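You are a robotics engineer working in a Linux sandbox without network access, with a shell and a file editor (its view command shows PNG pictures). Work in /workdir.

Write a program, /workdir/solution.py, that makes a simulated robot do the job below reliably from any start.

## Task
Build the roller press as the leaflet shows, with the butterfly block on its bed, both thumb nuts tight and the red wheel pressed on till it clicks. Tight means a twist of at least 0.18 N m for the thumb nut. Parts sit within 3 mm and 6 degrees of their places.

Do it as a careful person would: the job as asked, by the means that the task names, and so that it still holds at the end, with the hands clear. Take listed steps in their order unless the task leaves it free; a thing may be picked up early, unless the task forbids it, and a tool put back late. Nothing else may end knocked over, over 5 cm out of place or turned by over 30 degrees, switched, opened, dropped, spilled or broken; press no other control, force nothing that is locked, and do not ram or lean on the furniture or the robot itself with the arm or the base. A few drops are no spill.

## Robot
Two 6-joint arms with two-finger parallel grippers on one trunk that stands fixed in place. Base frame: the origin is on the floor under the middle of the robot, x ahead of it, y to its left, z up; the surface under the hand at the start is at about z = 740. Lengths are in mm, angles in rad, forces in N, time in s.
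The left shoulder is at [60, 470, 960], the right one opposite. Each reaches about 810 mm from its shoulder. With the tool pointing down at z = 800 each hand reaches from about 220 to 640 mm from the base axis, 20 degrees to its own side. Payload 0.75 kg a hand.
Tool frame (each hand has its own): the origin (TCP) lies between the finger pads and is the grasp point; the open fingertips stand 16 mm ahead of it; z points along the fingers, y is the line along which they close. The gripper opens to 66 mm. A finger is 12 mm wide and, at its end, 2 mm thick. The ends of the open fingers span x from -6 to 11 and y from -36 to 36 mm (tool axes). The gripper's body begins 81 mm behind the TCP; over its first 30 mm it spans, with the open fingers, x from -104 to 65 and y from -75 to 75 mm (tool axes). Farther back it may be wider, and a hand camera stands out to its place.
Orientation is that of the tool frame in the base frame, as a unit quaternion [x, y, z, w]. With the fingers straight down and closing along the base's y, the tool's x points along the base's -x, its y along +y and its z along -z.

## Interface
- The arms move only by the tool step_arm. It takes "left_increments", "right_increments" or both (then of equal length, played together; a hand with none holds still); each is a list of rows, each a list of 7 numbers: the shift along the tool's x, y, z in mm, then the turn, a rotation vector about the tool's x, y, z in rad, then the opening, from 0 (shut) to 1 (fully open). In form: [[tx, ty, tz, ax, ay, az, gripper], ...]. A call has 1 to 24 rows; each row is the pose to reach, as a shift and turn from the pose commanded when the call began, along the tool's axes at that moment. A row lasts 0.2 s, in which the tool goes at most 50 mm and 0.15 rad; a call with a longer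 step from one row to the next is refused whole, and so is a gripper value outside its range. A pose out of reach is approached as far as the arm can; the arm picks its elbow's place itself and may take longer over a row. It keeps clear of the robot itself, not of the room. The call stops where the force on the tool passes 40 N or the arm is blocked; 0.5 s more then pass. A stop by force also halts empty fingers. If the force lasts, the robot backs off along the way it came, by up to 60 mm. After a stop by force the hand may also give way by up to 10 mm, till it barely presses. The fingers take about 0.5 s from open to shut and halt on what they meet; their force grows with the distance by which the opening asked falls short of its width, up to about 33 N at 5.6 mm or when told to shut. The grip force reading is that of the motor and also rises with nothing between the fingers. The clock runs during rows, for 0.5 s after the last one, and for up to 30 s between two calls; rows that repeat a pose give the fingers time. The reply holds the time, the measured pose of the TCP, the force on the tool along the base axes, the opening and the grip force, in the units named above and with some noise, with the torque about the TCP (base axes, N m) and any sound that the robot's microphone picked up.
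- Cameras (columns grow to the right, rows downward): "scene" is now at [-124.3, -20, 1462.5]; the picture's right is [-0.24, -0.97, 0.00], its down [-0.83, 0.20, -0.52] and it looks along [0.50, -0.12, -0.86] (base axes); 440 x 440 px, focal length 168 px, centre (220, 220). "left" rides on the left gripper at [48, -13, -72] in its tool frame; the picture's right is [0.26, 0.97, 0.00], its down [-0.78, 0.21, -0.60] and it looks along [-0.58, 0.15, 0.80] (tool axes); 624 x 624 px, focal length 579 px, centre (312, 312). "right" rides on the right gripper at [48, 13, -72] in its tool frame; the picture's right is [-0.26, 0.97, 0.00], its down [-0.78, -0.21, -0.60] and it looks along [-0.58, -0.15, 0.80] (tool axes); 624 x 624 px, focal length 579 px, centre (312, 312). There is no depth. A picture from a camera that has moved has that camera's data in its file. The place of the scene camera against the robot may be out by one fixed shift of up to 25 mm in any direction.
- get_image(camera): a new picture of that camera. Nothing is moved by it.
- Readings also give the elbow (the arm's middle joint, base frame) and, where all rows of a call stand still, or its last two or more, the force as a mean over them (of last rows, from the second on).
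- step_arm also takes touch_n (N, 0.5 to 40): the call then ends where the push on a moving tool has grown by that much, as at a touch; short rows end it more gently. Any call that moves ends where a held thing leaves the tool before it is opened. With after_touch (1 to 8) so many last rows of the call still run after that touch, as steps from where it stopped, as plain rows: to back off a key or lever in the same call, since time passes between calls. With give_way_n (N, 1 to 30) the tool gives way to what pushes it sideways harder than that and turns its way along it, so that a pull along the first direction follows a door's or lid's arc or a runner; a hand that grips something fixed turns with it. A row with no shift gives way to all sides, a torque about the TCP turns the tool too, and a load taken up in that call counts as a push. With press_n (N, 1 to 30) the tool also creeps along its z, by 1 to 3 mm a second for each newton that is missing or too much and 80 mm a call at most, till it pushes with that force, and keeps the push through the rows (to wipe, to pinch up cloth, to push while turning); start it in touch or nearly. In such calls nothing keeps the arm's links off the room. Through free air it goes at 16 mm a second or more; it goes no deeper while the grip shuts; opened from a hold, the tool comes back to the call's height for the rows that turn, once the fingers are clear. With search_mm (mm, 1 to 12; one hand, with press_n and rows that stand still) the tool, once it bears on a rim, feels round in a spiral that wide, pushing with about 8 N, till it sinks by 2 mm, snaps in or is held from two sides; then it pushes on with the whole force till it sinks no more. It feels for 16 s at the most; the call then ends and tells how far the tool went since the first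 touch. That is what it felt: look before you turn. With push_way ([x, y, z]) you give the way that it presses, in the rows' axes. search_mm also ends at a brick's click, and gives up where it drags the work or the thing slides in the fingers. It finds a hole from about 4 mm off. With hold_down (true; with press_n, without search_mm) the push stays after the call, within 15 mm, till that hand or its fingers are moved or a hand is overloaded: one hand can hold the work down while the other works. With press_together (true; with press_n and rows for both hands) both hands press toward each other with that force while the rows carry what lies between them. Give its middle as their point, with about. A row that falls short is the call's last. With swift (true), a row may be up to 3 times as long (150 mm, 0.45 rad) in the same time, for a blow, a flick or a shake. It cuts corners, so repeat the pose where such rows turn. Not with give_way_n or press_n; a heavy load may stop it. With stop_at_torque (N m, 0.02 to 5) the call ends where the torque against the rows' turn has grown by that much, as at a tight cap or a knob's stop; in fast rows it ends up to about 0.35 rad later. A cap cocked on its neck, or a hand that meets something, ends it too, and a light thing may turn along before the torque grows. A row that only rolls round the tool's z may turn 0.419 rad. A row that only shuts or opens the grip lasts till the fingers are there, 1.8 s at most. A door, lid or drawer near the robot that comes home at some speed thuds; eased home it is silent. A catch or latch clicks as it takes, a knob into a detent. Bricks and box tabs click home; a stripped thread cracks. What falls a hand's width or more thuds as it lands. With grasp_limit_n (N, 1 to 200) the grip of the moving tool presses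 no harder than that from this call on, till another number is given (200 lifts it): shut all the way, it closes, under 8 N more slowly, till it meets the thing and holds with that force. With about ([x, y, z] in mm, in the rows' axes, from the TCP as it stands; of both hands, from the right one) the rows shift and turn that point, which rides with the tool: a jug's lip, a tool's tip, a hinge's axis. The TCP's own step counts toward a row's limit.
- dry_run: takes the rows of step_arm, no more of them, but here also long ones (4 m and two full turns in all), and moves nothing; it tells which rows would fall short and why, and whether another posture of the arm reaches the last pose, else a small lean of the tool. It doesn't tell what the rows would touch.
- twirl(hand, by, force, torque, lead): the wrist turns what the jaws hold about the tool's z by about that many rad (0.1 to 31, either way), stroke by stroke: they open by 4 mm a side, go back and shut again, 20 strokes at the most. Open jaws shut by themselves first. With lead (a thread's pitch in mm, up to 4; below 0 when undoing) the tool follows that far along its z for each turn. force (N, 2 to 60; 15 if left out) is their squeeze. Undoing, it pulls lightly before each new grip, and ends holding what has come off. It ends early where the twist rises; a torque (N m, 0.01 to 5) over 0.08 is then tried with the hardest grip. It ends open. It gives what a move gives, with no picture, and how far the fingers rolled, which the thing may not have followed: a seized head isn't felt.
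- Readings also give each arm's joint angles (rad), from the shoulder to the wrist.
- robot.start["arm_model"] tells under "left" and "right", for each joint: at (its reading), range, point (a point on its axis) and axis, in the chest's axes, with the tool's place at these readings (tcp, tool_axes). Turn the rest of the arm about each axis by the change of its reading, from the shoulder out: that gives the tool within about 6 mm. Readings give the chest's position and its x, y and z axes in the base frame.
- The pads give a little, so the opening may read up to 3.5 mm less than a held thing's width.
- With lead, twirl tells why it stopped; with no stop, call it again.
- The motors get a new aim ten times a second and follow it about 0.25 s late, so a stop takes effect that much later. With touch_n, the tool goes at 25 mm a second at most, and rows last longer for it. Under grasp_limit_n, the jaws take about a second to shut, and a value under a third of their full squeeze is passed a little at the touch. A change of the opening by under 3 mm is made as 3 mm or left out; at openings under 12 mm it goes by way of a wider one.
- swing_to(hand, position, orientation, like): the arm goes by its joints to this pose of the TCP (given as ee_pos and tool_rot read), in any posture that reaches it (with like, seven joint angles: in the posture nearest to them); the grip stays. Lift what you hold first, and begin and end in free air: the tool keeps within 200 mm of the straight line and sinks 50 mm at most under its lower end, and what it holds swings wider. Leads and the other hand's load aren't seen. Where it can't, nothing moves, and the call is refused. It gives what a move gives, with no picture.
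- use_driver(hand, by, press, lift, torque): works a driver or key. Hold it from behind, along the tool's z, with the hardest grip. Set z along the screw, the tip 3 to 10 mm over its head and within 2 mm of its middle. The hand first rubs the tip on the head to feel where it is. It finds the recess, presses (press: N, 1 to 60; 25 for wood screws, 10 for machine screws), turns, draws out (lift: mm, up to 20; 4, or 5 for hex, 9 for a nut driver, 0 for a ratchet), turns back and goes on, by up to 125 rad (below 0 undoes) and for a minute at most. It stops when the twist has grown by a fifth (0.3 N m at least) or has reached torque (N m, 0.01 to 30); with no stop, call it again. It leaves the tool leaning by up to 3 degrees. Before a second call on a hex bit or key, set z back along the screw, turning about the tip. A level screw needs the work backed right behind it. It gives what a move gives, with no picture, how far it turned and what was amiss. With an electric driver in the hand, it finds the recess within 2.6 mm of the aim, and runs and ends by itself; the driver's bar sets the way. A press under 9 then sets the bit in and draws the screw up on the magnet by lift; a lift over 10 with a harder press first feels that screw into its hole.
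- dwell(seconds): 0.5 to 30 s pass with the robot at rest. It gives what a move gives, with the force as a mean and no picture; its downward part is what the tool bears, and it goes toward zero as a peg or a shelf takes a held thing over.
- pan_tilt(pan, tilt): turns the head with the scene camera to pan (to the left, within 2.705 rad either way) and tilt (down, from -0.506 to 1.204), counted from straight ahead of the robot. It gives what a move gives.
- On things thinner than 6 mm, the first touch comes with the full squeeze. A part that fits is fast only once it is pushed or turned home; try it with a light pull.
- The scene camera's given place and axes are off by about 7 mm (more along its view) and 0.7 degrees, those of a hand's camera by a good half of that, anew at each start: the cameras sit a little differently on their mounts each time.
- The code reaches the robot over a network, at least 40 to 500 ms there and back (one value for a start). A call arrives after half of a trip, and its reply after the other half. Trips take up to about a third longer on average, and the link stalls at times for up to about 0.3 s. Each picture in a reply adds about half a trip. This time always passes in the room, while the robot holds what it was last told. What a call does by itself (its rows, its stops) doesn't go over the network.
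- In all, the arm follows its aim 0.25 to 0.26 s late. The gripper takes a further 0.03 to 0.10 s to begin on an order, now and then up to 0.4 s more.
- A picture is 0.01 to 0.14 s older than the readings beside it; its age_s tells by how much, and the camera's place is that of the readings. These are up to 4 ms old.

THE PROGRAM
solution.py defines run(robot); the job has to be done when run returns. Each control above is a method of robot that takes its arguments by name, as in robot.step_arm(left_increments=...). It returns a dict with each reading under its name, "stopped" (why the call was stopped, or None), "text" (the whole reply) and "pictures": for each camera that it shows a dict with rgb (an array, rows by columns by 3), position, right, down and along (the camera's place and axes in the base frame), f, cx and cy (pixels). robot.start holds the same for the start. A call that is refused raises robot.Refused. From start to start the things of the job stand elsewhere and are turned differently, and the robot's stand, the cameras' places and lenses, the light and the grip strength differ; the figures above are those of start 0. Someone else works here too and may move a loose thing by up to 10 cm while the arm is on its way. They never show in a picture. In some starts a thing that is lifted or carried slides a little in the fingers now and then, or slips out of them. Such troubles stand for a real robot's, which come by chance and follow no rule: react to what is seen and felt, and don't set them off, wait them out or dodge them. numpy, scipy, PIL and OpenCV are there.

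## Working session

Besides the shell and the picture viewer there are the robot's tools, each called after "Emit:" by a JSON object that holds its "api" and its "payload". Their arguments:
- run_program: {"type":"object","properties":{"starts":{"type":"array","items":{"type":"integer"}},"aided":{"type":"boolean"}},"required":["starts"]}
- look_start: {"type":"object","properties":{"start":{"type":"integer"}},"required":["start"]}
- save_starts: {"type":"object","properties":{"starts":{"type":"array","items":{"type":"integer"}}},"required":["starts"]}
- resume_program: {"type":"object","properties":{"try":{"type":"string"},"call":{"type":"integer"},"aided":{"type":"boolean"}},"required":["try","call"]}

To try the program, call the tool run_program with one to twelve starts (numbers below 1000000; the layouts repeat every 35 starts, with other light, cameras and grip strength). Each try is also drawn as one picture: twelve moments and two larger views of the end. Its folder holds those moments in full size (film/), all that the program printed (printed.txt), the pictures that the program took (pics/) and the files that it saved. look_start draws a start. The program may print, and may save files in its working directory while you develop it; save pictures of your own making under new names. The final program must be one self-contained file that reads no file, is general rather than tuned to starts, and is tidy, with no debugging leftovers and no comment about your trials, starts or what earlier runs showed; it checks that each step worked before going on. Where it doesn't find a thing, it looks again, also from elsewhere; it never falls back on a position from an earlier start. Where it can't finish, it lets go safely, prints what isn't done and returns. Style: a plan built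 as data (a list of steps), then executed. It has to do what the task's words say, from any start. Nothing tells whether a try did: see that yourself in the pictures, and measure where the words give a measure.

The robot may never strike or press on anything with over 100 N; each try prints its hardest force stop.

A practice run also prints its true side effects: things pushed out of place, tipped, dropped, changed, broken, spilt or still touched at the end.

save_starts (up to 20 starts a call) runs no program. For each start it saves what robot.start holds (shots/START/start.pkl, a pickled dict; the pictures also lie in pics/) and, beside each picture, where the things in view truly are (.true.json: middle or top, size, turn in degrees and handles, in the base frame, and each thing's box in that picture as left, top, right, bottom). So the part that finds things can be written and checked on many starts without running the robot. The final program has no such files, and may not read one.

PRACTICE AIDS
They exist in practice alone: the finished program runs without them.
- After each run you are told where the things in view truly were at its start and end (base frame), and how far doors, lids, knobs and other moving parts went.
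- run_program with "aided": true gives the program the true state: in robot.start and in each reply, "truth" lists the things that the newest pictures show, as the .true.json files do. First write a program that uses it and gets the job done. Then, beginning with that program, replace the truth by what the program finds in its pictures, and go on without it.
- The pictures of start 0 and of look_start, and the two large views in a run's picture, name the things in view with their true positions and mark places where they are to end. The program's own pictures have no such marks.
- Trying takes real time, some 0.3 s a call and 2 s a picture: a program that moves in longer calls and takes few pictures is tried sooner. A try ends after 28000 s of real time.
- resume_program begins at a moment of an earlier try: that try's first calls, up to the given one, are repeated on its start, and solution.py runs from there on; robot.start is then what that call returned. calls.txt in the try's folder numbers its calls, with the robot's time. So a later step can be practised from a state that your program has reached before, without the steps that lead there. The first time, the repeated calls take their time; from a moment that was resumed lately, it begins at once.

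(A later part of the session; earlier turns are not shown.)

```bash
cd /workdir/dev; grep -A200 "STEP 13" ../runs/027_start18/log.txt | grep -v CHECK | cut -c1-140 | sed -n 10,22p; echo ...; grep -A200 "STEP 14" ../runs/027_start18/log.txt | grep -v CHECK | cut -c1-140 | sed -n 8,36p
```

```text
[678 1028]   attend eyes 2 q 0.9 0.4 1.5 -0.0 1.2 2.2
[679 1030]    bring 17 ['off 0.1 -1.3 15.7 -0.1 -0.2 -0.0'] F -0.7 0.6 1.7 w 25.1
[680 1030]   see l base e84 p70 s8 u0 | thumb e71 p91 s82 u3 off 0.1 -1.2 15.5 -0.0 -0.2 -0.0
[681 1030]   see r base e91 p99 s6 u0 | thumb e55 p92 s91 u0 off 0.1 -1.1 15.6 -0.0 -0.1 -0.1
[682 1032]    adv ['off -1.2 -0.1 8.7 0.2 0.1 0.0'] F 0.8 1.3 12.7 w 24.6
[683 1032]   see l base e86 p70 s6 u0 | thumb e82 p93 s63 u1 off -0.8 0.2 8.5 0.5 0.1 0.2
[684 1032]   see r base e94 p100 s5 u0 | thumb e60 p92 s87 u2 off -0.8 0.2 8.6 0.6 0.2 0.2
[684 1032]   ENTERED thumb nut 0.0 0.0 0.0
[686 1036] step_arm {} STOP:stopped in row 5 (right hand): the held thing left the tool; the commanded pose is now the measured one stopped 
[686 1036] TROUBLE stopped in row 5 (right hand): the held thing left the tool; the commanded pose is now the measured one
[687 1037] release [] F 0.6 0.5 -4.2 w 0.0
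[693 1047] STEP 13 thumb nut
[693 1047] take right thumb nut lean 1 w 25 341.3 -101.2 868.5 0.6 0.2 -88.7
...
[847 1253]   see r thumb e57 p93 s88 u0 off 0.8 0.4 24.3 -0.2 -0.0 0.2
[852 1263]   see l base e80 p96 s49 u2 | thumb e85 p84 s53 u10 off 0.0 1.5 22.7 0.4 0.1 0.2
[853 1263]   see r base e86 p100 s9 u4 | thumb e60 p93 s89 u1 off -0.2 1.9 22.5 0.2 0.0 0.2
[853 1263]   attend eyes 2 q 1.1 0.8 0.8 -0.0 1.5 0.8
[854 1265]    bring 17 ['off -1.0 1.3 18.8 0.1 0.2 0.1'] F 5.5 11.6 -0.9 w 24.6
[855 1265]   see l base e80 p95 s53 u0 | thumb e80 p86 s60 u7 off -0.9 1.3 18.3 0.3 0.2 0.1
[856 1265]   see r base e85 p100 s10 u5 | thumb e57 p94 s89 u1 off -0.9 0.9 18.5 0.2 0.1 0.1
[857 1267]    adv ['off -0.3 -0.0 8.1 0.0 0.1 0.1'] F 1.8 3.0 11.9 w 24.6
[858 1267]   see l base e82 p97 s47 u1 | thumb e78 p93 s52 u1 off 0.1 -0.2 7.9 1.0 0.0 0.3
[859 1267]   see r base e89 p100 s10 u1 | thumb e56 p95 s89 u3 off -0.2 -0.5 8.1 1.2 0.3 0.3
[859 1267]   ENTERED thumb nut 0.0 0.0 0.0
[861 1271]     roll -1.02 q -1.021 tw -0.009 w 24.6 F -0.6 -1.9 -1.3 | 0.3 -0.6 28.8 -179.7 -0.5 26.8
[862 1273]     roll -2.80 q -2.793 tw -0.002 w 24.6 F 5.4 11.1 4.1 | -0.3 -0.9 28.9 179.6 -0.4 128.4
[865 1278]     roll 0.00 q -0.009 tw -0.058 w 24.8 F -0.5 -2.4 0.0 | -0.0 -0.8 24.6 -179.5 0.3 -31.1
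[866 1281] step_arm {} STOP:stopped in row 9 (right hand): the held thing left the tool; the commanded pose is now the measured one stopped 
[866 1281] TROUBLE stopped in row 9 (right hand): the held thing left the tool; the commanded pose is now the measured one
[867 1283] step_arm {} STOP:stopped in row 4 (right hand): the held thing left the tool; the commanded pose is now the measured one stopped 
[867 1283] TROUBLE stopped in row 4 (right hand): the held thing left the tool; the commanded pose is now the measured one
[868 1284] release [] F 1.2 2.9 -2.3 w 0.0
[878 1306] STEP 14 thumb nut
[878 1306] take left thumb nut lean 1 w 25 306.4 31.2 868.1 1.2 0.3 -86.8
[880 1310]   see l thumb e15 p70 s100 u4 off -0.2 -0.5 8.1 1.2 0.3 0.3
[882 1312]   see l thumb e16 p70 s100 u5 off -0.2 -0.5 8.1 1.2 0.3 0.3
[883 1314] TROUBLE the hand does not get to the thumb nut
[884 1316] release [] F -3.1 2.9 6.4 w 32.1
[888 1321] STEP 14 thumb nut
[888 1321] take left thumb nut lean 1 w 25 306.4 31.2 868.1 1.2 0.3 -86.8
[890 1324]   see l thumb e8 p70 s100 u4 off -0.2 -0.5 8.1 1.2 0.3 0.3
[892 1326]   see l thumb e13 p70 s100 u0 off -0.2 -0.5 8.1 1.2 0.3 0.3
```

```bash
cd /workdir; wc -l dev/*.py
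```

```text
   222 dev/arm.py
    58 dev/belief.py
    85 dev/body.py
    14 dev/build.py
    38 dev/dv.py
     6 dev/ed.py
    20 dev/fakeworld.py
    16 dev/feas.py
    63 dev/flow.py
    93 dev/geo.py
   136 dev/hands.py
   390 dev/job.py
    22 dev/kin.py
   101 dev/layout.py
    20 dev/main.py
     9 dev/mk.py
     7 dev/off.py
   179 dev/parts.py
    30 dev/parts0.py
     8 dev/plan_view.py
   231 dev/reach.py
    56 dev/rep.py
   150 dev/scout.py
    13 dev/sh.py
   118 dev/shape.py
    14 dev/sheet.py
   245 dev/sight.py
    21 dev/small.py
    27 dev/sum.py
    38 dev/tdet.py
     9 dev/tr.py
    14 dev/truth.py
   128 dev/vis0.py
   327 dev/world.py
    65 dev/x_dev.py
    15 dev/x_joint.py
    25 dev/x_noise.py
    21 dev/x_rep.py
    56 dev/x_spy.py
    43 dev/x_survey.py
    13 dev/x_try.py
  3146 total
```

```bash
cd /workdir/dev; cat job.py
```

```text
from hands import *

import contextlib

PITCH = 1.25
STROKE = 2.8
SNUG, TIGHT = 0.1, 0.3


class Job(Hands):
    """Builds the press."""

    def __init__(self, robot):
        super().__init__(robot)
        self.steps, self.base, self.site, self.eyes = leaflet_steps(), None, None, []

    def site_base(self):
        """Brings the base to where both arms reach all over it."""
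        for _ in range(3):
            self.recount()
            self.base = self.find(BASE)
            self.base.lay_flat()
            if self.site is None:
                self.site = choose_site(self.world, self.steps)
            if not unlike(BASE.shape, self.site, self.base.pose(), 22, 12):
                break
            self.drag_base()
        self.base.credit = 2

    def drag_base(self):
        base, site, lane = self.base, self.site, self.world.middle()[1] + 16
        here = base.pose()
        turn = (yaw_of(site) - yaw_of(here) + 180) % 360 - 180
        marks = [(*here[:2, 3], 0), (here[0, 3], lane, 0), (site[0, 3] + 25, lane, turn), (*site[:2, 3], turn)]
        marks = np.array(marks if unlike(BASE.shape, site, here, 40, 25) else marks[::3])
        run = np.r_[0, np.cumsum(np.linalg.norm(np.diff(marks, axis=0) * (1, 1, 1.5), axis=1))]
        marks = np.array([np.interp(np.linspace(0, run[-1], int(run[-1] / 14) + 2), run, column) for column in marks.T]).T
        stops = np.array([pose((x, y, here[2, 3]), rot("z", yaw_of(here) + a)) for x, y, a in marks])
        berth = Berth(BASE, here, UP, 0, room_in(self.world, base), 6)
        choices = []
        for arm in self.body.arms:
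            q = arm.joints(stops[:, None] @ inv(here) @ berth.tools)
            goes = np.cumprod((strain(q) < 5) & (abs(np.diff(q, axis=0, prepend=q[:1])).max(2) < 0.6), axis=0)
            costs = berth.strains(arm) + [grasp.cost for grasp, _ in berth.options] + 20 * (1 - goes.mean(0))
            costs += [berth.tightness(k) if cost < np.inf else 0 for k, cost in enumerate(costs)]
            choices.append((costs.min(), arm, costs.argmin(), goes[:, costs.argmin()].sum()))
        cost, arm, k, count = min(choices, key=lambda choice: choice[0])
        if cost == np.inf:
            raise Trouble("no way to grip the base")
        self.take(arm, base, berth, k)
        self.haul(arm, base, stops[1:count])
        self.release_base(arm)

    def release_base(self, arm):
        base = self.base
        self.release(arm, base.opening)
        base.unsettle((6, 6, 0), (0, 0, 6))
        base.lay_flat()
        for eye in (arm, self.body.other(arm)):
            self.face(eye, base.middle(), [(base.shape, base.pose())], slopes=(40, 50, 60), distances=(300, 360))
            self.watch(eye, base)

    def host(self, step):
        return self.base if step.host is None else step.host.thing

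    def frame(self, step):
        """The base's pose, put right across a step's way by the part that guides it."""
        T = self.base.pose()
        guided = T if step.host is None else step.host.thing.pose() @ inv(step.host.place)
        way = guided[:3, :3] @ step.way
        return shifted(guided, way * (way @ ((T - guided) @ step.place)[:3, 3]))

    def target(self, step, out=0.0):
        """The pose of a step's part, so many mm before its place."""
        return self.frame(step) @ shifted(step.place, step.way * out)

    def inward(self, step):
        return -self.frame(step)[:3, :3] @ step.way

    def aside(self, step):
        """How far, and to which side, a step's part is off its way."""
        at, way = (step.thing.pose() - self.target(step))[:3, 3], self.inward(step)
        return at - way * (at @ way)

    def offset(self, step):
        """How far a step's part is from its place: along its way and across it in mm, and in degrees."""
        T, goal = step.thing.pose(), self.target(step)
        return (goal - T)[:3, 3] @ self.inward(step), np.linalg.norm(self.aside(step)), turn_between(step.kind.shape, goal, T)

    def measure(self, step):
        """Looks at a step's part and its guide with the cameras that are turned on them; gives the part's fits."""
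        before = self.base.pose()
        fits = [self.watch(eye, *dict.fromkeys([self.base, self.host(step)]), step.thing) for eye in self.eyes]
        if unlike(BASE.shape, before, self.base.pose(), 20, 15):
            raise Trouble("the base has moved")
        return fits

    def remeasure(self, step):
        """Measures anew after a touch, which may have shifted things."""
        thing = step.thing
        self.base.unsettle((1, 1, 0), (0, 0, 0.5))
        if step.host is not None:
            step.host.thing.unsettle(1, 1.5)
        if thing.carrier in self.body.arms:
            thing.slide(0.7, 1.5)
            self.belief.loosen(thing.carrier.slack, spread(0.8, 0.2))
        else:
            thing.unsettle(1.2, 1.2)
        return self.measure(step)

    def bring(self, step, out, free=True):
        thing = step.thing
        self.body.line(thing.carrier, self.target(step, out) @ inv(thing.place.value), 4, free)

    def is_in(self, step):
        return step.thing in self.world.things and step.thing.carrier is self.base

    def fit(self, step):
        """Carries out a step of the leaflet, or goes on with it."""
        if self.is_in(step):
            self.regrip(step)
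        else:
            self.fetch(step)
            self.insert(step)
        step.thing.credit = 2
        getattr(self, step.ending)(step)
        if not self.sits(step):
            raise Trouble(f"the {step.kind.name} does not sit right")

    def confirm(self, step):
        """Looks again at a part that a later step may have nudged, and sets it right if need be."""
        thing = step.thing
        if self.is_in(step):
            self.eyes = [arm for arm in self.body.arms if self.face(arm, thing.middle(), [(thing.shape, thing.pose())])]
            if self.sits(step):
                return
        self.fit(step)

    def fetch(self, step):
        """Brings a part to the start of its way in, by way of a spot on the table if one grip will not do."""
        self.recount()
        if step.thing not in self.world.things:
            step.thing = None
            self.find(step.kind)
        for _ in range(4):
            things = [step.thing] if step.thing else self.loose(step.kind)
            place = place_berth(step, self.frame(step), room_in(self.world, step.thing))
            carry = next_carry(self.world, things, place)
            if carry is None:
                break
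            step.thing = carry.thing
            self.carry(carry)
            if carry.place.T is place.T:
                return
            self.set_down(carry)
        raise Trouble(f"no way to grip the {step.kind.name}")

    def grip_for(self, step, arms, also=()):
        """The arm, the berth and its option with which a part that is in the press is best gripped."""
        thing = step.thing
        berth = Berth(step.kind, thing.pose(), -self.inward(step), 0, room_in(self.world, thing, also=also), 7)
        carry = Carry(thing, berth, berth, arms)
        if carry.cost == np.inf:
            raise Trouble(f"no way to grip the {step.kind.name}")
        return carry.arm, thing, berth, carry.taking

    def regrip(self, step):
        """Takes hold again of a part that is on its guide, but not home."""
        self.take(*self.grip_for(step, self.body.arms))
        self.attend(step, self.offset(step)[0] + 3)

    def attend(self, step, out):
        """Turns both cameras on a part in the hand and its guide, for its way in from so many mm before its place."""
        arm = step.thing.carrier
        seen = self.observe(arm, step.thing, self.host(step), [self.target(step, out), self.target(step, step.short)])
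        self.eyes = [self.body.other(arm)] * seen + [arm]
        self.measure(step)

    def insert(self, step):
        """Lines a part up before its guide and tries it in, aiming a little otherwise after each miss."""
        self.attend(step, step.travel + 4)
        allowance = np.zeros(3)
        for attempt in range(12):
            self.line_up(step)
            scatter = 0.5 * (attempt > 1) * np.cross(self.dice.normal(size=3), self.inward(step))
            if self.enter(step, allowance + scatter):
                return
            allowance = np.clip(allowance - 0.4 * self.aside(step), -1.5, 1.5)
            self.body.relax(step.thing.carrier)
            self.bring(step, step.travel + 11, free=False)
            self.remeasure(step)
        raise Trouble(f"the {step.kind.name} does not go in")

    def line_up(self, step):
        for out in (7, 5, 3.5):
            self.bring(step, step.travel + out)
            self.measure(step)
            along, across, turn = self.offset(step)
            if across < 2 and turn < 0.8 and along < step.travel + 9:
                break

    def enter(self, step, aside):
        """Pushes a part lightly into its guide's mouth, and a little harder if it catches there. False if it stays out."""
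        thing = step.thing
        for beyond in (3, 7):
            goal = self.target(step, max(step.travel - step.bite - beyond, step.short))[:3, 3] + aside
            self.body.advance(thing.carrier, thing.place.value[:3, 3], goal, self.inward(step))
            self.remeasure(step)
            along, across, _ = self.offset(step)
            depth = step.travel - along
            if not step.bite - 1.4 < depth < step.bite:
                break
        return depth >= step.bite and across < 3.5

    def seat(self, step):
        """Lowers a part along its guide till it sits, and lets go."""
        thing, beyond = step.thing, 0.5
        for tries_left in (3, 2, 1, 0):
            self.bring(step, step.short - beyond, free=False)
            self.remeasure(step)
            along, across, _ = self.offset(step)
            if across > 1.3 and tries_left:
                self.body.relax(thing.carrier)
                self.bring(step, min(step.short + 3, step.travel - step.bite), free=False)
            elif along > step.short + 1.5:
                beyond += 3
            else:
                break
        self.release(thing.carrier, thing.opening, self.base)
        self.expect(step, step.short + 2)

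    def expect(self, step, mm):
        """Takes it that a part has gone on by so much toward its place."""
        step.thing.place.value = shifted(step.thing.place.value, -step.way * np.clip(self.offset(step)[0], 0, mm))

    def screw(self, step):
        """Runs a nut down its rod stroke by stroke, and tightens it."""
        nut, arm = step.thing, step.thing.carrier
        nut.hand_to(self.base)
        self.body.relax(arm)
        self.wind_back(arm)
        for _ in range(14):
            snug = self.wind_on(step, arm)
            self.body.relax(arm)
            self.body.grip(arm, nut.width + 9)
            self.wind_back(arm)
            self.expect(step, PITCH * STROKE / np.pi)
            self.remeasure(step)
            self.centre_on(step, arm)
            if snug:
                self.tighten(step, arm)
                self.release(arm, nut.width + 9)
                return
        raise Trouble(f"the {step.kind.name} does not run down")

    def wind_back(self, arm):
        self.body.roll(arm, (arm.aim[5] - STROKE) / 2)
        self.body.roll(arm, -STROKE)

    def bear_down(self, step, arm, squeeze, push):
        self.body.grip(arm, 0, squeeze)
        if abs(arm.width - step.thing.width) > 4:
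            raise Trouble(f"the {step.kind.name} is not between the fingers")
        self.body.strive({arm: arm.pressing(arm.q, push * self.inward(step))})

    def wind_on(self, step, arm):
        """Turns a nut on by a stroke in a grip so light that it slips at the seat. True if the nut has come there."""
        self.bear_down(step, arm, 8, 2)
        for angle in np.linspace(-STROKE, STROKE, 3 if self.offset(step)[0] > 2 else 17)[1:]:
            self.body.roll(arm, angle)
            if abs(arm.twist) > SNUG:
                return True
        return False

    def centre_on(self, step, arm):
        """Sets the open fingers square round a nut."""
        T = arm.tool()
        upright = twist(np.r_[0, 0, 0, np.cross(T[:3, 2], self.inward(step))]) @ T
        goal = pose((self.target(step, self.offset(step)[0]) @ grasps(NUT)[0].T)[:3, 3], upright[:3, :3])
        if np.linalg.norm(untwist(inv(T) @ goal) / spread(1.3, 1.5)) > 1:
            self.body.line(arm, goal, 4)
            self.body.relax(arm)

    def tighten(self, step, arm):
        self.bear_down(step, arm, 200, 8)
        for _ in range(60):
            self.body.roll(arm, arm.aim[5] + 0.03)
            if abs(arm.twist) > TIGHT:
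                return
        raise Trouble(f"the {step.kind.name} does not get tight")

    def press_on(self, step):
        """Pushes the wheel on while the other hand holds the press by its bridge, and sets the roller back in the middle."""
        wheel, arm = step.thing, step.thing.carrier
        if not step.fast:
            other = self.body.other(arm)
            bridge = next(earlier for earlier in self.steps if earlier.kind is BRIDGE)
            self.body.relax(arm)
            self.clasp(*self.grip_for(bridge, [other], arm_solids(arm)))
            self.push_home(step, arm, other)
            self.release(other, other.width + 8)
            wheel.slide(2, 2)
            self.base.unsettle((3, 3, 0), (0, 0, 2))
            step.host.thing.unsettle(2, 1)
            self.attend(step, 0)
        for _ in range(5):
            off = (self.target(step.host) - step.host.thing.pose())[:3, 3] @ self.inward(step)
            if abs(off) < 1.2:
                break
            before = arm.tool()[:3, 3]
            self.body.advance(arm, (0, 0, 0), before + off * self.inward(step), self.inward(step))
            self.body.relax(arm)
            step.host.thing.unsettle(2, 1)
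            self.remeasure(step)
        self.release(arm, wheel.opening, self.base)

    def push_home(self, step, arm, other):
        """Pushes a part harder and harder against the other hand till it clicks."""
        way, start, stand, clicks = self.inward(step), arm.tool(), other.q, self.body.clicks
        for force in range(4, 37, 4):
            gone = (arm.tool() - start)[:3, 3] @ way
            q = arm.joints(shifted(start, gone * way))
            if self.body.clicks > clicks or gone > 25 or np.isnan(q).any():
                break
            brace = -0.8 * max(force - 5, 0) * way - 8 * np.array(UP)
            self.body.strive({arm: arm.pressing(q, force * way), other: other.pressing(stand, brace, rub=0)})
        self.body.relax(arm, other)
        step.fast = self.body.clicks > clicks
        if not step.fast:
            raise Trouble(f"the {step.kind.name} does not click")

    def sits(self, step):
        """Whether a part is seen to sit in its place. One that has come off its guide counts as loose again."""
        thing = step.thing
        fits = [fit for fit in self.remeasure(step) if fit and fit.share > 0.25]
        along, across, turn = self.offset(step)
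        if fits and max(fit.quality for fit in fits) < 0.3:
            self.world.forget(thing)
            return False
        if across > 8 or turn > 12 or along > step.travel - step.bite + 1:
            thing.hand_to(None)
            thing.credit = 1
            return False
        return step.fast or abs(along) < 2.2 and across < 2.2 and turn < 4

    def recover(self):
        """Brings the hands into a state from which any step can begin."""
        self.body.relax(*self.body.arms)
        for arm in self.body.arms:
            for thing in self.held(arm):
                if thing is self.base:
                    self.release_base(arm)
                elif arm.width < thing.width - 6:
                    self.world.forget(thing)
                elif thing.credit > 1:
                    self.release(arm, thing.opening, self.base)
            if not self.held(arm) and arm.opening < OPEN:
                self.release(arm, min(max(arm.width + 7 * (arm.opening == 0), 4), OPEN))
        for arm in self.body.arms:
            self.draw_back(arm)
            if arm.adrift and self.park(arm):
                with contextlib.suppress(self.robot.Refused):
                    self.body.regain(arm)

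    def persist(self, action, *things, tries=8):
        """Does something, if need be several times over. False if it does not come off."""
        for attempt in range(tries):
            self.intent = []
            try:
                if attempt:
                    self.recover()
                action(*things)
                return True
            except (Trouble, self.robot.Refused) as trouble:
                print(f"Trying again: {trouble}")
                self.world.snags += self.intent
        return False

    def stand_clear(self):
        """Puts down whatever is in a hand, and takes the arms away."""
        self.recover()
        for arm in self.body.arms:
            for thing in self.held(arm):
                carry = cheapest(relay(self.world, thing, Hold(thing), lie) for lie in thing.kind.lies)[1]
                if carry is None:
                    raise Trouble(f"no spot for the {thing.kind.name}")
                self.carry(carry)
                self.set_down(carry)
        if not all([self.park(arm) for arm in self.body.arms]):
            raise Trouble("no clear path away from the press")
```

```bash
cd /workdir/dev; cat hands.py main.py x_try.py x_spy.py x_dev.py
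```

```text
from scout import *


class Hands(Scout):
    """Takes things up and puts them down, by sight."""

    def watch(self, eye, *things):
        """Takes a picture and measures the things in it; gives the fit of the last."""
        picture = self.look(eye)
        return [self.world.match(picture, thing) for thing in things][-1]

    def inspect(self, eye, thing):
        """Makes sure from close by that a loose thing lies as was thought."""
        before = thing.pose()
        fit = self.world.examine(self.look(eye), thing)
        if fit is None or fit.quality < 0.33:
            self.world.forget(thing)
            raise Trouble(f"the {thing.kind.name} is not where it was")
        if unlike(thing.shape, before, thing.pose(), 12, 15):
            raise Trouble(f"the {thing.kind.name} lies otherwise than it seemed")

    def clasp(self, arm, thing, berth, k):
        """Shuts a hand on a thing as an option of its berth has it; gives the tool's pose in the thing's frame."""
        grasp = berth.options[k][0]
        hand = berth.twin(k) @ grasp.T
        ready = lambda back: thing.pose() @ hand @ pose((0, 0, -back))
        self.intent = [berth.tools[k]]
        self.go(arm, arm.joints(ready(BACK_OFF)))
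        (self.inspect if thing.carrier is None else self.watch)(arm, thing)
        arm.opening = berth.opening(k)
        self.body.line(arm, ready(18), 6)
        self.watch(arm, thing)
        self.body.line(arm, ready(0), 5)
        miss = np.linalg.norm((inv(ready(0)) @ arm.tool())[:3, 3] * (1, 0.6, 0.6))
        if miss > 6:
            raise Trouble(f"the hand does not get to the {thing.kind.name}")
        if miss > 1.5:
            self.body.advance(arm, (0, 0, 0), ready(0)[:3, 3], ready(0)[:3, 2])
        self.body.relax(arm)
        self.body.grip(arm, 0)
        if not -5 < arm.width - grasp.width < 2.5:
            thing.unsettle(5, 10)
            raise Trouble(f"the {thing.kind.name} is not between the fingers")
        return hand

    def take(self, arm, thing, berth, k):
        """Takes hold of a thing, which the fingers draw square and into their middle."""
        hand = self.clasp(arm, thing, berth, k)
        thing.hand_to(arm)
        thing.width, thing.opening, thing.way_out = arm.width, berth.opening(k), berth.way
        self.belief.loosen(thing.place, grip_cov(inv(hand), (0.7, 3, 0.7), (4, 1.5, 4)))
        J = np.zeros((6, len(self.belief.cov)))
        J[:, thing.place.at] = adjoint(thing.place.value)
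        self.belief.impose(J, -untwist(thing.place.value @ hand), spread((1e3, 0.5, 1e3), (1, 1e3, 1)))

    def check_grip(self, arm, thing, hold):
        """Makes sure that a thing is still between the fingers, and about as it was planned for."""
        if arm.width < thing.width - 6:
            raise Trouble(f"the {thing.kind.name} has slipped out")
        thing.slide(1, 1.5)
        self.watch(arm, thing)
        if unlike(thing.shape, hold, thing.place.value, 7, 10):
            raise Trouble(f"the {thing.kind.name} has slid in the fingers")

    def release(self, arm, opening, carrier=None):
        """Lets go of what a hand holds, and draws the hand back."""
        self.body.relax(arm)
        for thing in self.held(arm):
            thing.hand_to(carrier)
        self.body.grip(arm, opening)
        self.body.line(arm, arm.tool() @ pose((0, 0, -BACK_OFF)), 8)
        self.body.grip(arm, OPEN)

    def carry(self, carry):
        """Takes a thing up, if it is not in the hand yet, and brings it to the start of its way into a berth."""
        arm, thing, place = carry.arm, carry.thing, carry.place
        loose = thing.carrier is None
        if loose:
            self.take(arm, thing, carry.pick, carry.taking)
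            thing.turn(carry.pick.twin(carry.taking))
        thing.turn(inv(place.twin(carry.putting)))
        hold = thing.place.value
        if loose:
            self.body.line(arm, shifted(arm.tool(), (0, 0, LIFT)), 6, free=False)
            self.draw_back(arm)
            self.check_grip(arm, thing, hold)
        self.intent = [place.tools[carry.putting]]
        self.go(arm, arm.joints(shifted(place.T, place.way * place.travel) @ inv(thing.place.value)))
        self.check_grip(arm, thing, hold)
        thing.opening, thing.way_out = place.opening(carry.putting), place.way

    def set_down(self, carry):
        """Stands a held thing on the spot that it hangs over."""
        arm, thing = carry.arm, carry.thing
        self.body.line(arm, shifted(carry.place.T, (0, 0, -2.5)) @ inv(thing.place.value), 4, free=False)
        self.release(arm, thing.opening)
        thing.unsettle(2, 3)
        self.world.examine(self.look(arm), thing)

    def draw_back(self, arm):
        """Takes a hand, with what it holds, clear of the things that it is among."""
        for _ in range(4):
            held = self.held(arm)
            if self.room(arm).gap(movers(arm, arm.q, held), 2) >= 2:
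                return
            self.body.line(arm, shifted(arm.tool(), 22 * (held[0].way_out if held else -arm.tool()[:3, 2])), 6, free=False)

    def haul(self, arm, base, stops):
        """Drags the base over the table through some poses."""
        hold = inv(base.place.value)
        for T in stops:
            for _ in range(3):
                self.body.follow(arm, [arm.joints(T @ hold)], 6, free=False, load=0.9 * arm.lag())
                if np.linalg.norm(untwist(inv(T @ hold) @ arm.tool()) / spread(14, 9)) < 1:
                    break
            else:
                return

    def observe(self, arm, thing, host, poses):
        """Turns the other hand's camera on a held thing at the first of its poses to come, clear of them all."""
        also = [(SWEEP, T @ inv(thing.place.value)) for T in poses if thing.kind is NUT] + arm_solids(arm)
        also += [solid for T in poses for solid in hand_solids(T @ inv(thing.place.value), OPEN, arm.name)]
        focus = apply(poses[0], thing.shape.middle * (1, 1, 0))
        return self.face(self.body.other(arm), focus, [(thing.shape, poses[0]), (host.shape, host.pose())], also)


def turn_between(shape, A, B):
    """The angle in degrees between two poses of a shape."""
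    if shape.spin is not None:
        return np.degrees(np.arccos(min(A[:3, shape.spin] @ B[:3, shape.spin], 1)))
    return np.degrees(np.linalg.norm(untwist(inv(A) @ B)[3:]))


def unlike(shape, A, B, mm, degrees):
    """Whether two poses of a shape differ by more than so much."""
    return np.linalg.norm(apply(A, shape.middle) - apply(B, shape.middle)) > mm or turn_between(shape, A, B) > degrees
from job import *


def plan_for(job):
    """The whole job as a list of steps: what each is to achieve, the action, and what that acts on."""
    plan = [("find the base", job.get_bearings), ("find the parts", job.survey), ("bring the base within reach", job.site_base)]
    for step in job.steps:
        plan.append((f"fit the {step.kind.name}", job.fit, step))
        plan += [(f"confirm the {earlier.kind.name}'s place", job.confirm, earlier) for earlier in step.nudges]
    return plan


def run(robot):
    job = Job(robot)
    plan = plan_for(job)
    while plan and job.persist(*plan[0][1:]):
        plan.pop(0)
    clear = job.persist(job.stand_clear, tries=3)
    undone = [name for name, *_ in plan] + ["take the hands clear"] * (not clear)
    print("Not done: " + "; ".join(undone) if undone else "The press is built.")
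START = int((re.findall(r'start(\d+)', os.getcwd()) or [0])[-1])
LIMIT = 2000
def run(robot):
    S = begin(robot, Job)
    plan = plan_for(S)
    try:
        S.at = getattr(S, 'at', -1) + 0
        for S.at in range(max(S.at, 0), len(plan)):
            if SPY.clock > LIMIT or not S.persist(*plan[S.at][1:], tries=4): say('GIVE UP'); break
        else: S.at += 1
        S.persist(S.stand_clear, tries=2)
    except Exception: say(traceback.format_exc()); print(traceback.format_exc()[-300:])
    print('left:', len(plan) - S.at, plan[S.at][0] if S.at < len(plan) else '')
def f1(v): return ' '.join(f'{x:.1f}' for x in np.ravel(v))
def cur():
    return getattr(JOB, 'step', None)
def rel(t):
    st = cur()
    if st is not None and st.thing is t and np.linalg.norm((JOB.target(st) - t.pose())[:3, 3]) < 110: return 'off ' + f1(six(inv(JOB.target(st)) @ t.pose()))
    return f1(six(t.pose()))
def _watch(self, eye, *things):
    picture = self.look(eye); fits = []
    for t in things:
        fits.append(self.world.match(picture, t))
    overlay(self.world, picture, f'o{SPY.n:04d}', list(things))
    say('  see', eye.name[0], ' | '.join(f'{t.kind.name[:5]} ' + (f'e{f.edges*100:.0f} p{f.paint*100:.0f} s{f.share*100:.0f} u{f.surprise:.0f}' if f else 'none') for t, f in zip(things, fits)), rel(things[-1]))
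    if SPY.truth:
        with open('truth.txt', 'a') as f: print(SPY.n, [(t['name'], t['centre'], t.get('yaw'), t.get('tilt')) for t in SPY.truth], file=f)
    return fits[-1]
Hands.watch = _watch
spy_on(World, 'review', after=lambda w, r, p: overlay(w, p, f'o{SPY.n:04d}'))
def _exam(w, f, p, t):
    if sys._getframe(2).f_code.co_name != 'review':
        overlay(w, p, f'o{SPY.n:04d}', [t]); say('  exam', t.kind.name, f'e{f.edges*100:.0f} p{f.paint*100:.0f} s{f.share*100:.0f} u{f.surprise:.0f}' if f else 'none', rel(t))
spy_on(World, 'examine', after=_exam)
spy_on(World, 'forget', before=lambda w, t: say('FORGET', t.kind.name, f1(t.middle())))
spy_on(World, 'fit_slid', after=lambda w, r, p, t, f: r and say('  SLID', f'{f.quality:.2f}->{r.quality:.2f}'))
spy_on(World, 'fit_shoved', after=lambda w, r, p, t, f: r and t.credit > 1 and say('  SHOVED', t.kind.name, f'{f.quality:.2f}->{r.quality:.2f}'))
def state(a): return f'{[rel(t) for t in JOB.held(a)]} F {f1(a.force)} w {a.width}'
spy_on(Hands, 'release', before=lambda s, a, *r: say('release', state(a)))
spy_on(Body, 'advance', after=lambda b, r, a, p, t, *x, **k: say('   adv', state(a) if JOB.held(a) else f1(t - apply(a.tool(), p))))
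spy_on(Job, 'site_base', after=lambda s, r: (say('SITED', f1(six(s.base.pose())), 'for', f1(six(s.site))), checkpoint('sited')))
spy_on(Scout, 'survey', after=lambda s, r: say('SURVEY', [(k.name, len(s.loose(k, .4))) for k in (*PARTS, BOARD) if len(s.loose(k, .4)) != k.count]))
def _sent(b, r, aims, **k):
    with open('motors.txt', 'a') as f:
        for a in aims: print(SPY.n, int(a.name == 'left'), *a.q, *a.aim, *a.way, *b.reply[a.name + '_ft_force'], *b.reply[a.name + '_torque'], a.width, file=f)
spy_on(Body, 'send', after=_sent)
def _trouble(self, *a): say('TROUBLE', *a); Exception.__init__(self, *a)
Trouble.__init__ = _trouble
START = int((re.findall(r'start(\d+)', os.getcwd()) or [0])[-1])

def lean(T): return round(np.degrees(np.arccos(-T[2, 2])))
spy_on(Hands, 'clasp', before=lambda s, a, t, b, k: say('take', a.name, t.kind.name, 'lean', lean(b.tools[k]), 'w', b.options[k][0].width, f1(six(t.pose()))), after=lambda s, r, a, t, b, k: say('  took', a.width, f1(six(inv(a.tool()) @ t.pose() @ r))))
spy_on(Job, 'bring', after=lambda s, r, st, out, *a, **k: say(f'   bring {out}', state(st.thing.carrier)))
spy_on(Job, 'attend', after=lambda s, r, st, out: say('  attend eyes', len(s.eyes), 'q', f1(st.thing.carrier.q)))
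spy_on(Job, 'enter', after=lambda s, r, st, a: say('  ENTERED' if r else '  not in', st.kind.name, f1(a)))
spy_on(World, 'retrieve', after=lambda w, r, p, b: say('RETRIEVE', f1(six(b.pose()))))
def tool_off(a): return f1(six(inv(JOB.target(cur())) @ a.tool()))
spy_on(Body, 'roll', after=lambda b, r, a, x: say(f'    roll {x:.2f} q {a.q[5]:.3f} tw {a.twist:.3f} w {a.width} F', f1(a.force), '|', tool_off(a)))
spy_on(Job, 'wind_on', after=lambda s, r, st, a: say('  stroke', r))
spy_on(Job, 'tighten', after=lambda s, r, st, a: say('  TIGHT', f'{a.twist:.3f}'))
def _strive(b, r, aims):
    if len(aims) > 1 and cur() is not None and cur().kind is WHEEL: say('   push', *[f'{a.name[0]} F {f1(a.force @ JOB.base.pose()[:3, :3])} at {tool_off(a)} w {a.width}' for a in aims])
spy_on(Body, 'strive', after=_strive)
def _fit(s, st): s.step = st; say('STEP', s.steps.index(st), st.kind.name)
spy_on(Job, 'fit', before=_fit, after=lambda s, r, st: (say('DONE', st.kind.name, rel(st.thing)), checkpoint(st.kind.name)))
def _confirm(s, st): s.step = st; say('CONFIRM', st.kind.name)
spy_on(Job, 'confirm', before=_confirm, after=lambda s, r, st: say('OK', st.kind.name, rel(st.thing)))
for name in ('screw', 'press_on'): spy_on(Job, name, before=lambda s, st: checkpoint('before ' + st.ending))
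import os, re, sys, time, pickle, io, base64, zlib, traceback
from PIL import Image
np.set_printoptions(precision=2, suppress=True, linewidth=200)
cv2.setNumThreads(1)
G_ = globals()
def _names():
    out = {}
    for k, v in list(G_.items()):
        if isinstance(v, (Kind, Solid)) or (isinstance(v, type) and v.__module__ == Kind.__module__): out[id(v)] = k
        if isinstance(v, Kind): out[id(v.shape)] = k + '.shape'
    return out
def dumps(obj, robot):
    N = _names(); N[id(robot)] = 'ROBOT'; f = io.BytesIO(); p = pickle.Pickler(f)
    p.persistent_id = lambda o: N.get(id(o))
    class P(pickle.Pickler):
        def persistent_id(self, o): return N.get(id(o))
    P(f).dump(obj); return f.getvalue()
def loads(b, robot):
    class U(pickle.Unpickler):
        def persistent_load(self, k): return robot if k == 'ROBOT' else eval(k, G_)
    return U(io.BytesIO(b)).load()
class Spy:
    """Counts calls and logs them."""
    def __init__(self, robot, n=0):
        self.r, self.n, self.start, self.Refused, self.truth, self.clock = robot, n, robot.start, robot.Refused, robot.start.get('truth'), 0
        self.f, self.seen = open('log.txt', 'w'), set()
    def log(self, *a): print(f'[{self.n} {self.clock:.0f}]', *a, file=self.f, flush=True)
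    def __getattr__(self, name):
        def call(**k):
            self.n += 1
            r = getattr(self.r, name)(**k)
            self.clock = r.get('clock', self.clock)
            if name == 'get_image': self.truth = r.get('truth')
            odd = [l for l in r['text'].split('\n') if l.strip() and not l.startswith(('left_', 'right_', 'chest', 'head', 'clock')) and 'joints allow' not in l]
            if name != 'get_image' and (r.get('stopped') or [l for l in odd if re.sub(r'[-\d.]+', '', l) not in self.seen or re.search('click|thud|crack|reach|left the', l)] or name == 'twirl'):
                self.log(name, {a: b for a, b in k.items() if name == 'twirl'}, 'STOP:' + str(r['stopped']) if r.get('stopped') else '', '|'.join(odd))
                self.seen |= {re.sub(r'[-\d.]+', '', l) for l in odd}
            return r
        return call
def overlay(w, pic, name, things=None):
    im = cv2.resize(pic.rgb, None, fx=1.5, fy=1.5, interpolation=cv2.INTER_CUBIC)
    for t in things or [t for t in w.real() if t.kind is not BOARD]:
        u = pic.edge_lines(t.shape, inv(pic.pose()) @ t.pose(), w.blockers(pic, t), 400)[0]
        for p in (u + .5) * 1.5 - .5: cv2.circle(im, tuple((p * 16).astype(int)), 12, (255, 0, 255), -1, cv2.LINE_AA, 4)
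    Image.fromarray(im if pic.eye.name == 'scene' else im[::-1, ::-1]).save(name + '.jpg', quality=88)
def say(*a): SPY.log(*a)
def ypr(T): return Rotation.from_matrix(T[:3, :3]).as_euler('xyz', True)
def six(T): return np.r_[T[:3, 3], ypr(T)].round(1)
def spy_on(cls, name, after=None, before=None):
    f = getattr(cls, name)
    def g(self, *a, **k):
        if before: before(self, *a, **k)
        r = f(self, *a, **k)
        if after: after(self, r, *a, **k)
        return r
    setattr(cls, name, g)
def begin(robot, make):
    global SPY, JOB
    if 'STATE' in G_:
        SPY = Spy(robot, STATE_N); JOB = loads(open(STATE, 'rb').read(), SPY)
    else:
        SPY = Spy(robot); JOB = make(SPY)
    return JOB
def checkpoint(tag):
    open(f'cp_{SPY.n}.pkl', 'wb').write(dumps(JOB, SPY)); say('CHECKPOINT', tag, f'cpu {time.process_time():.0f}')
```

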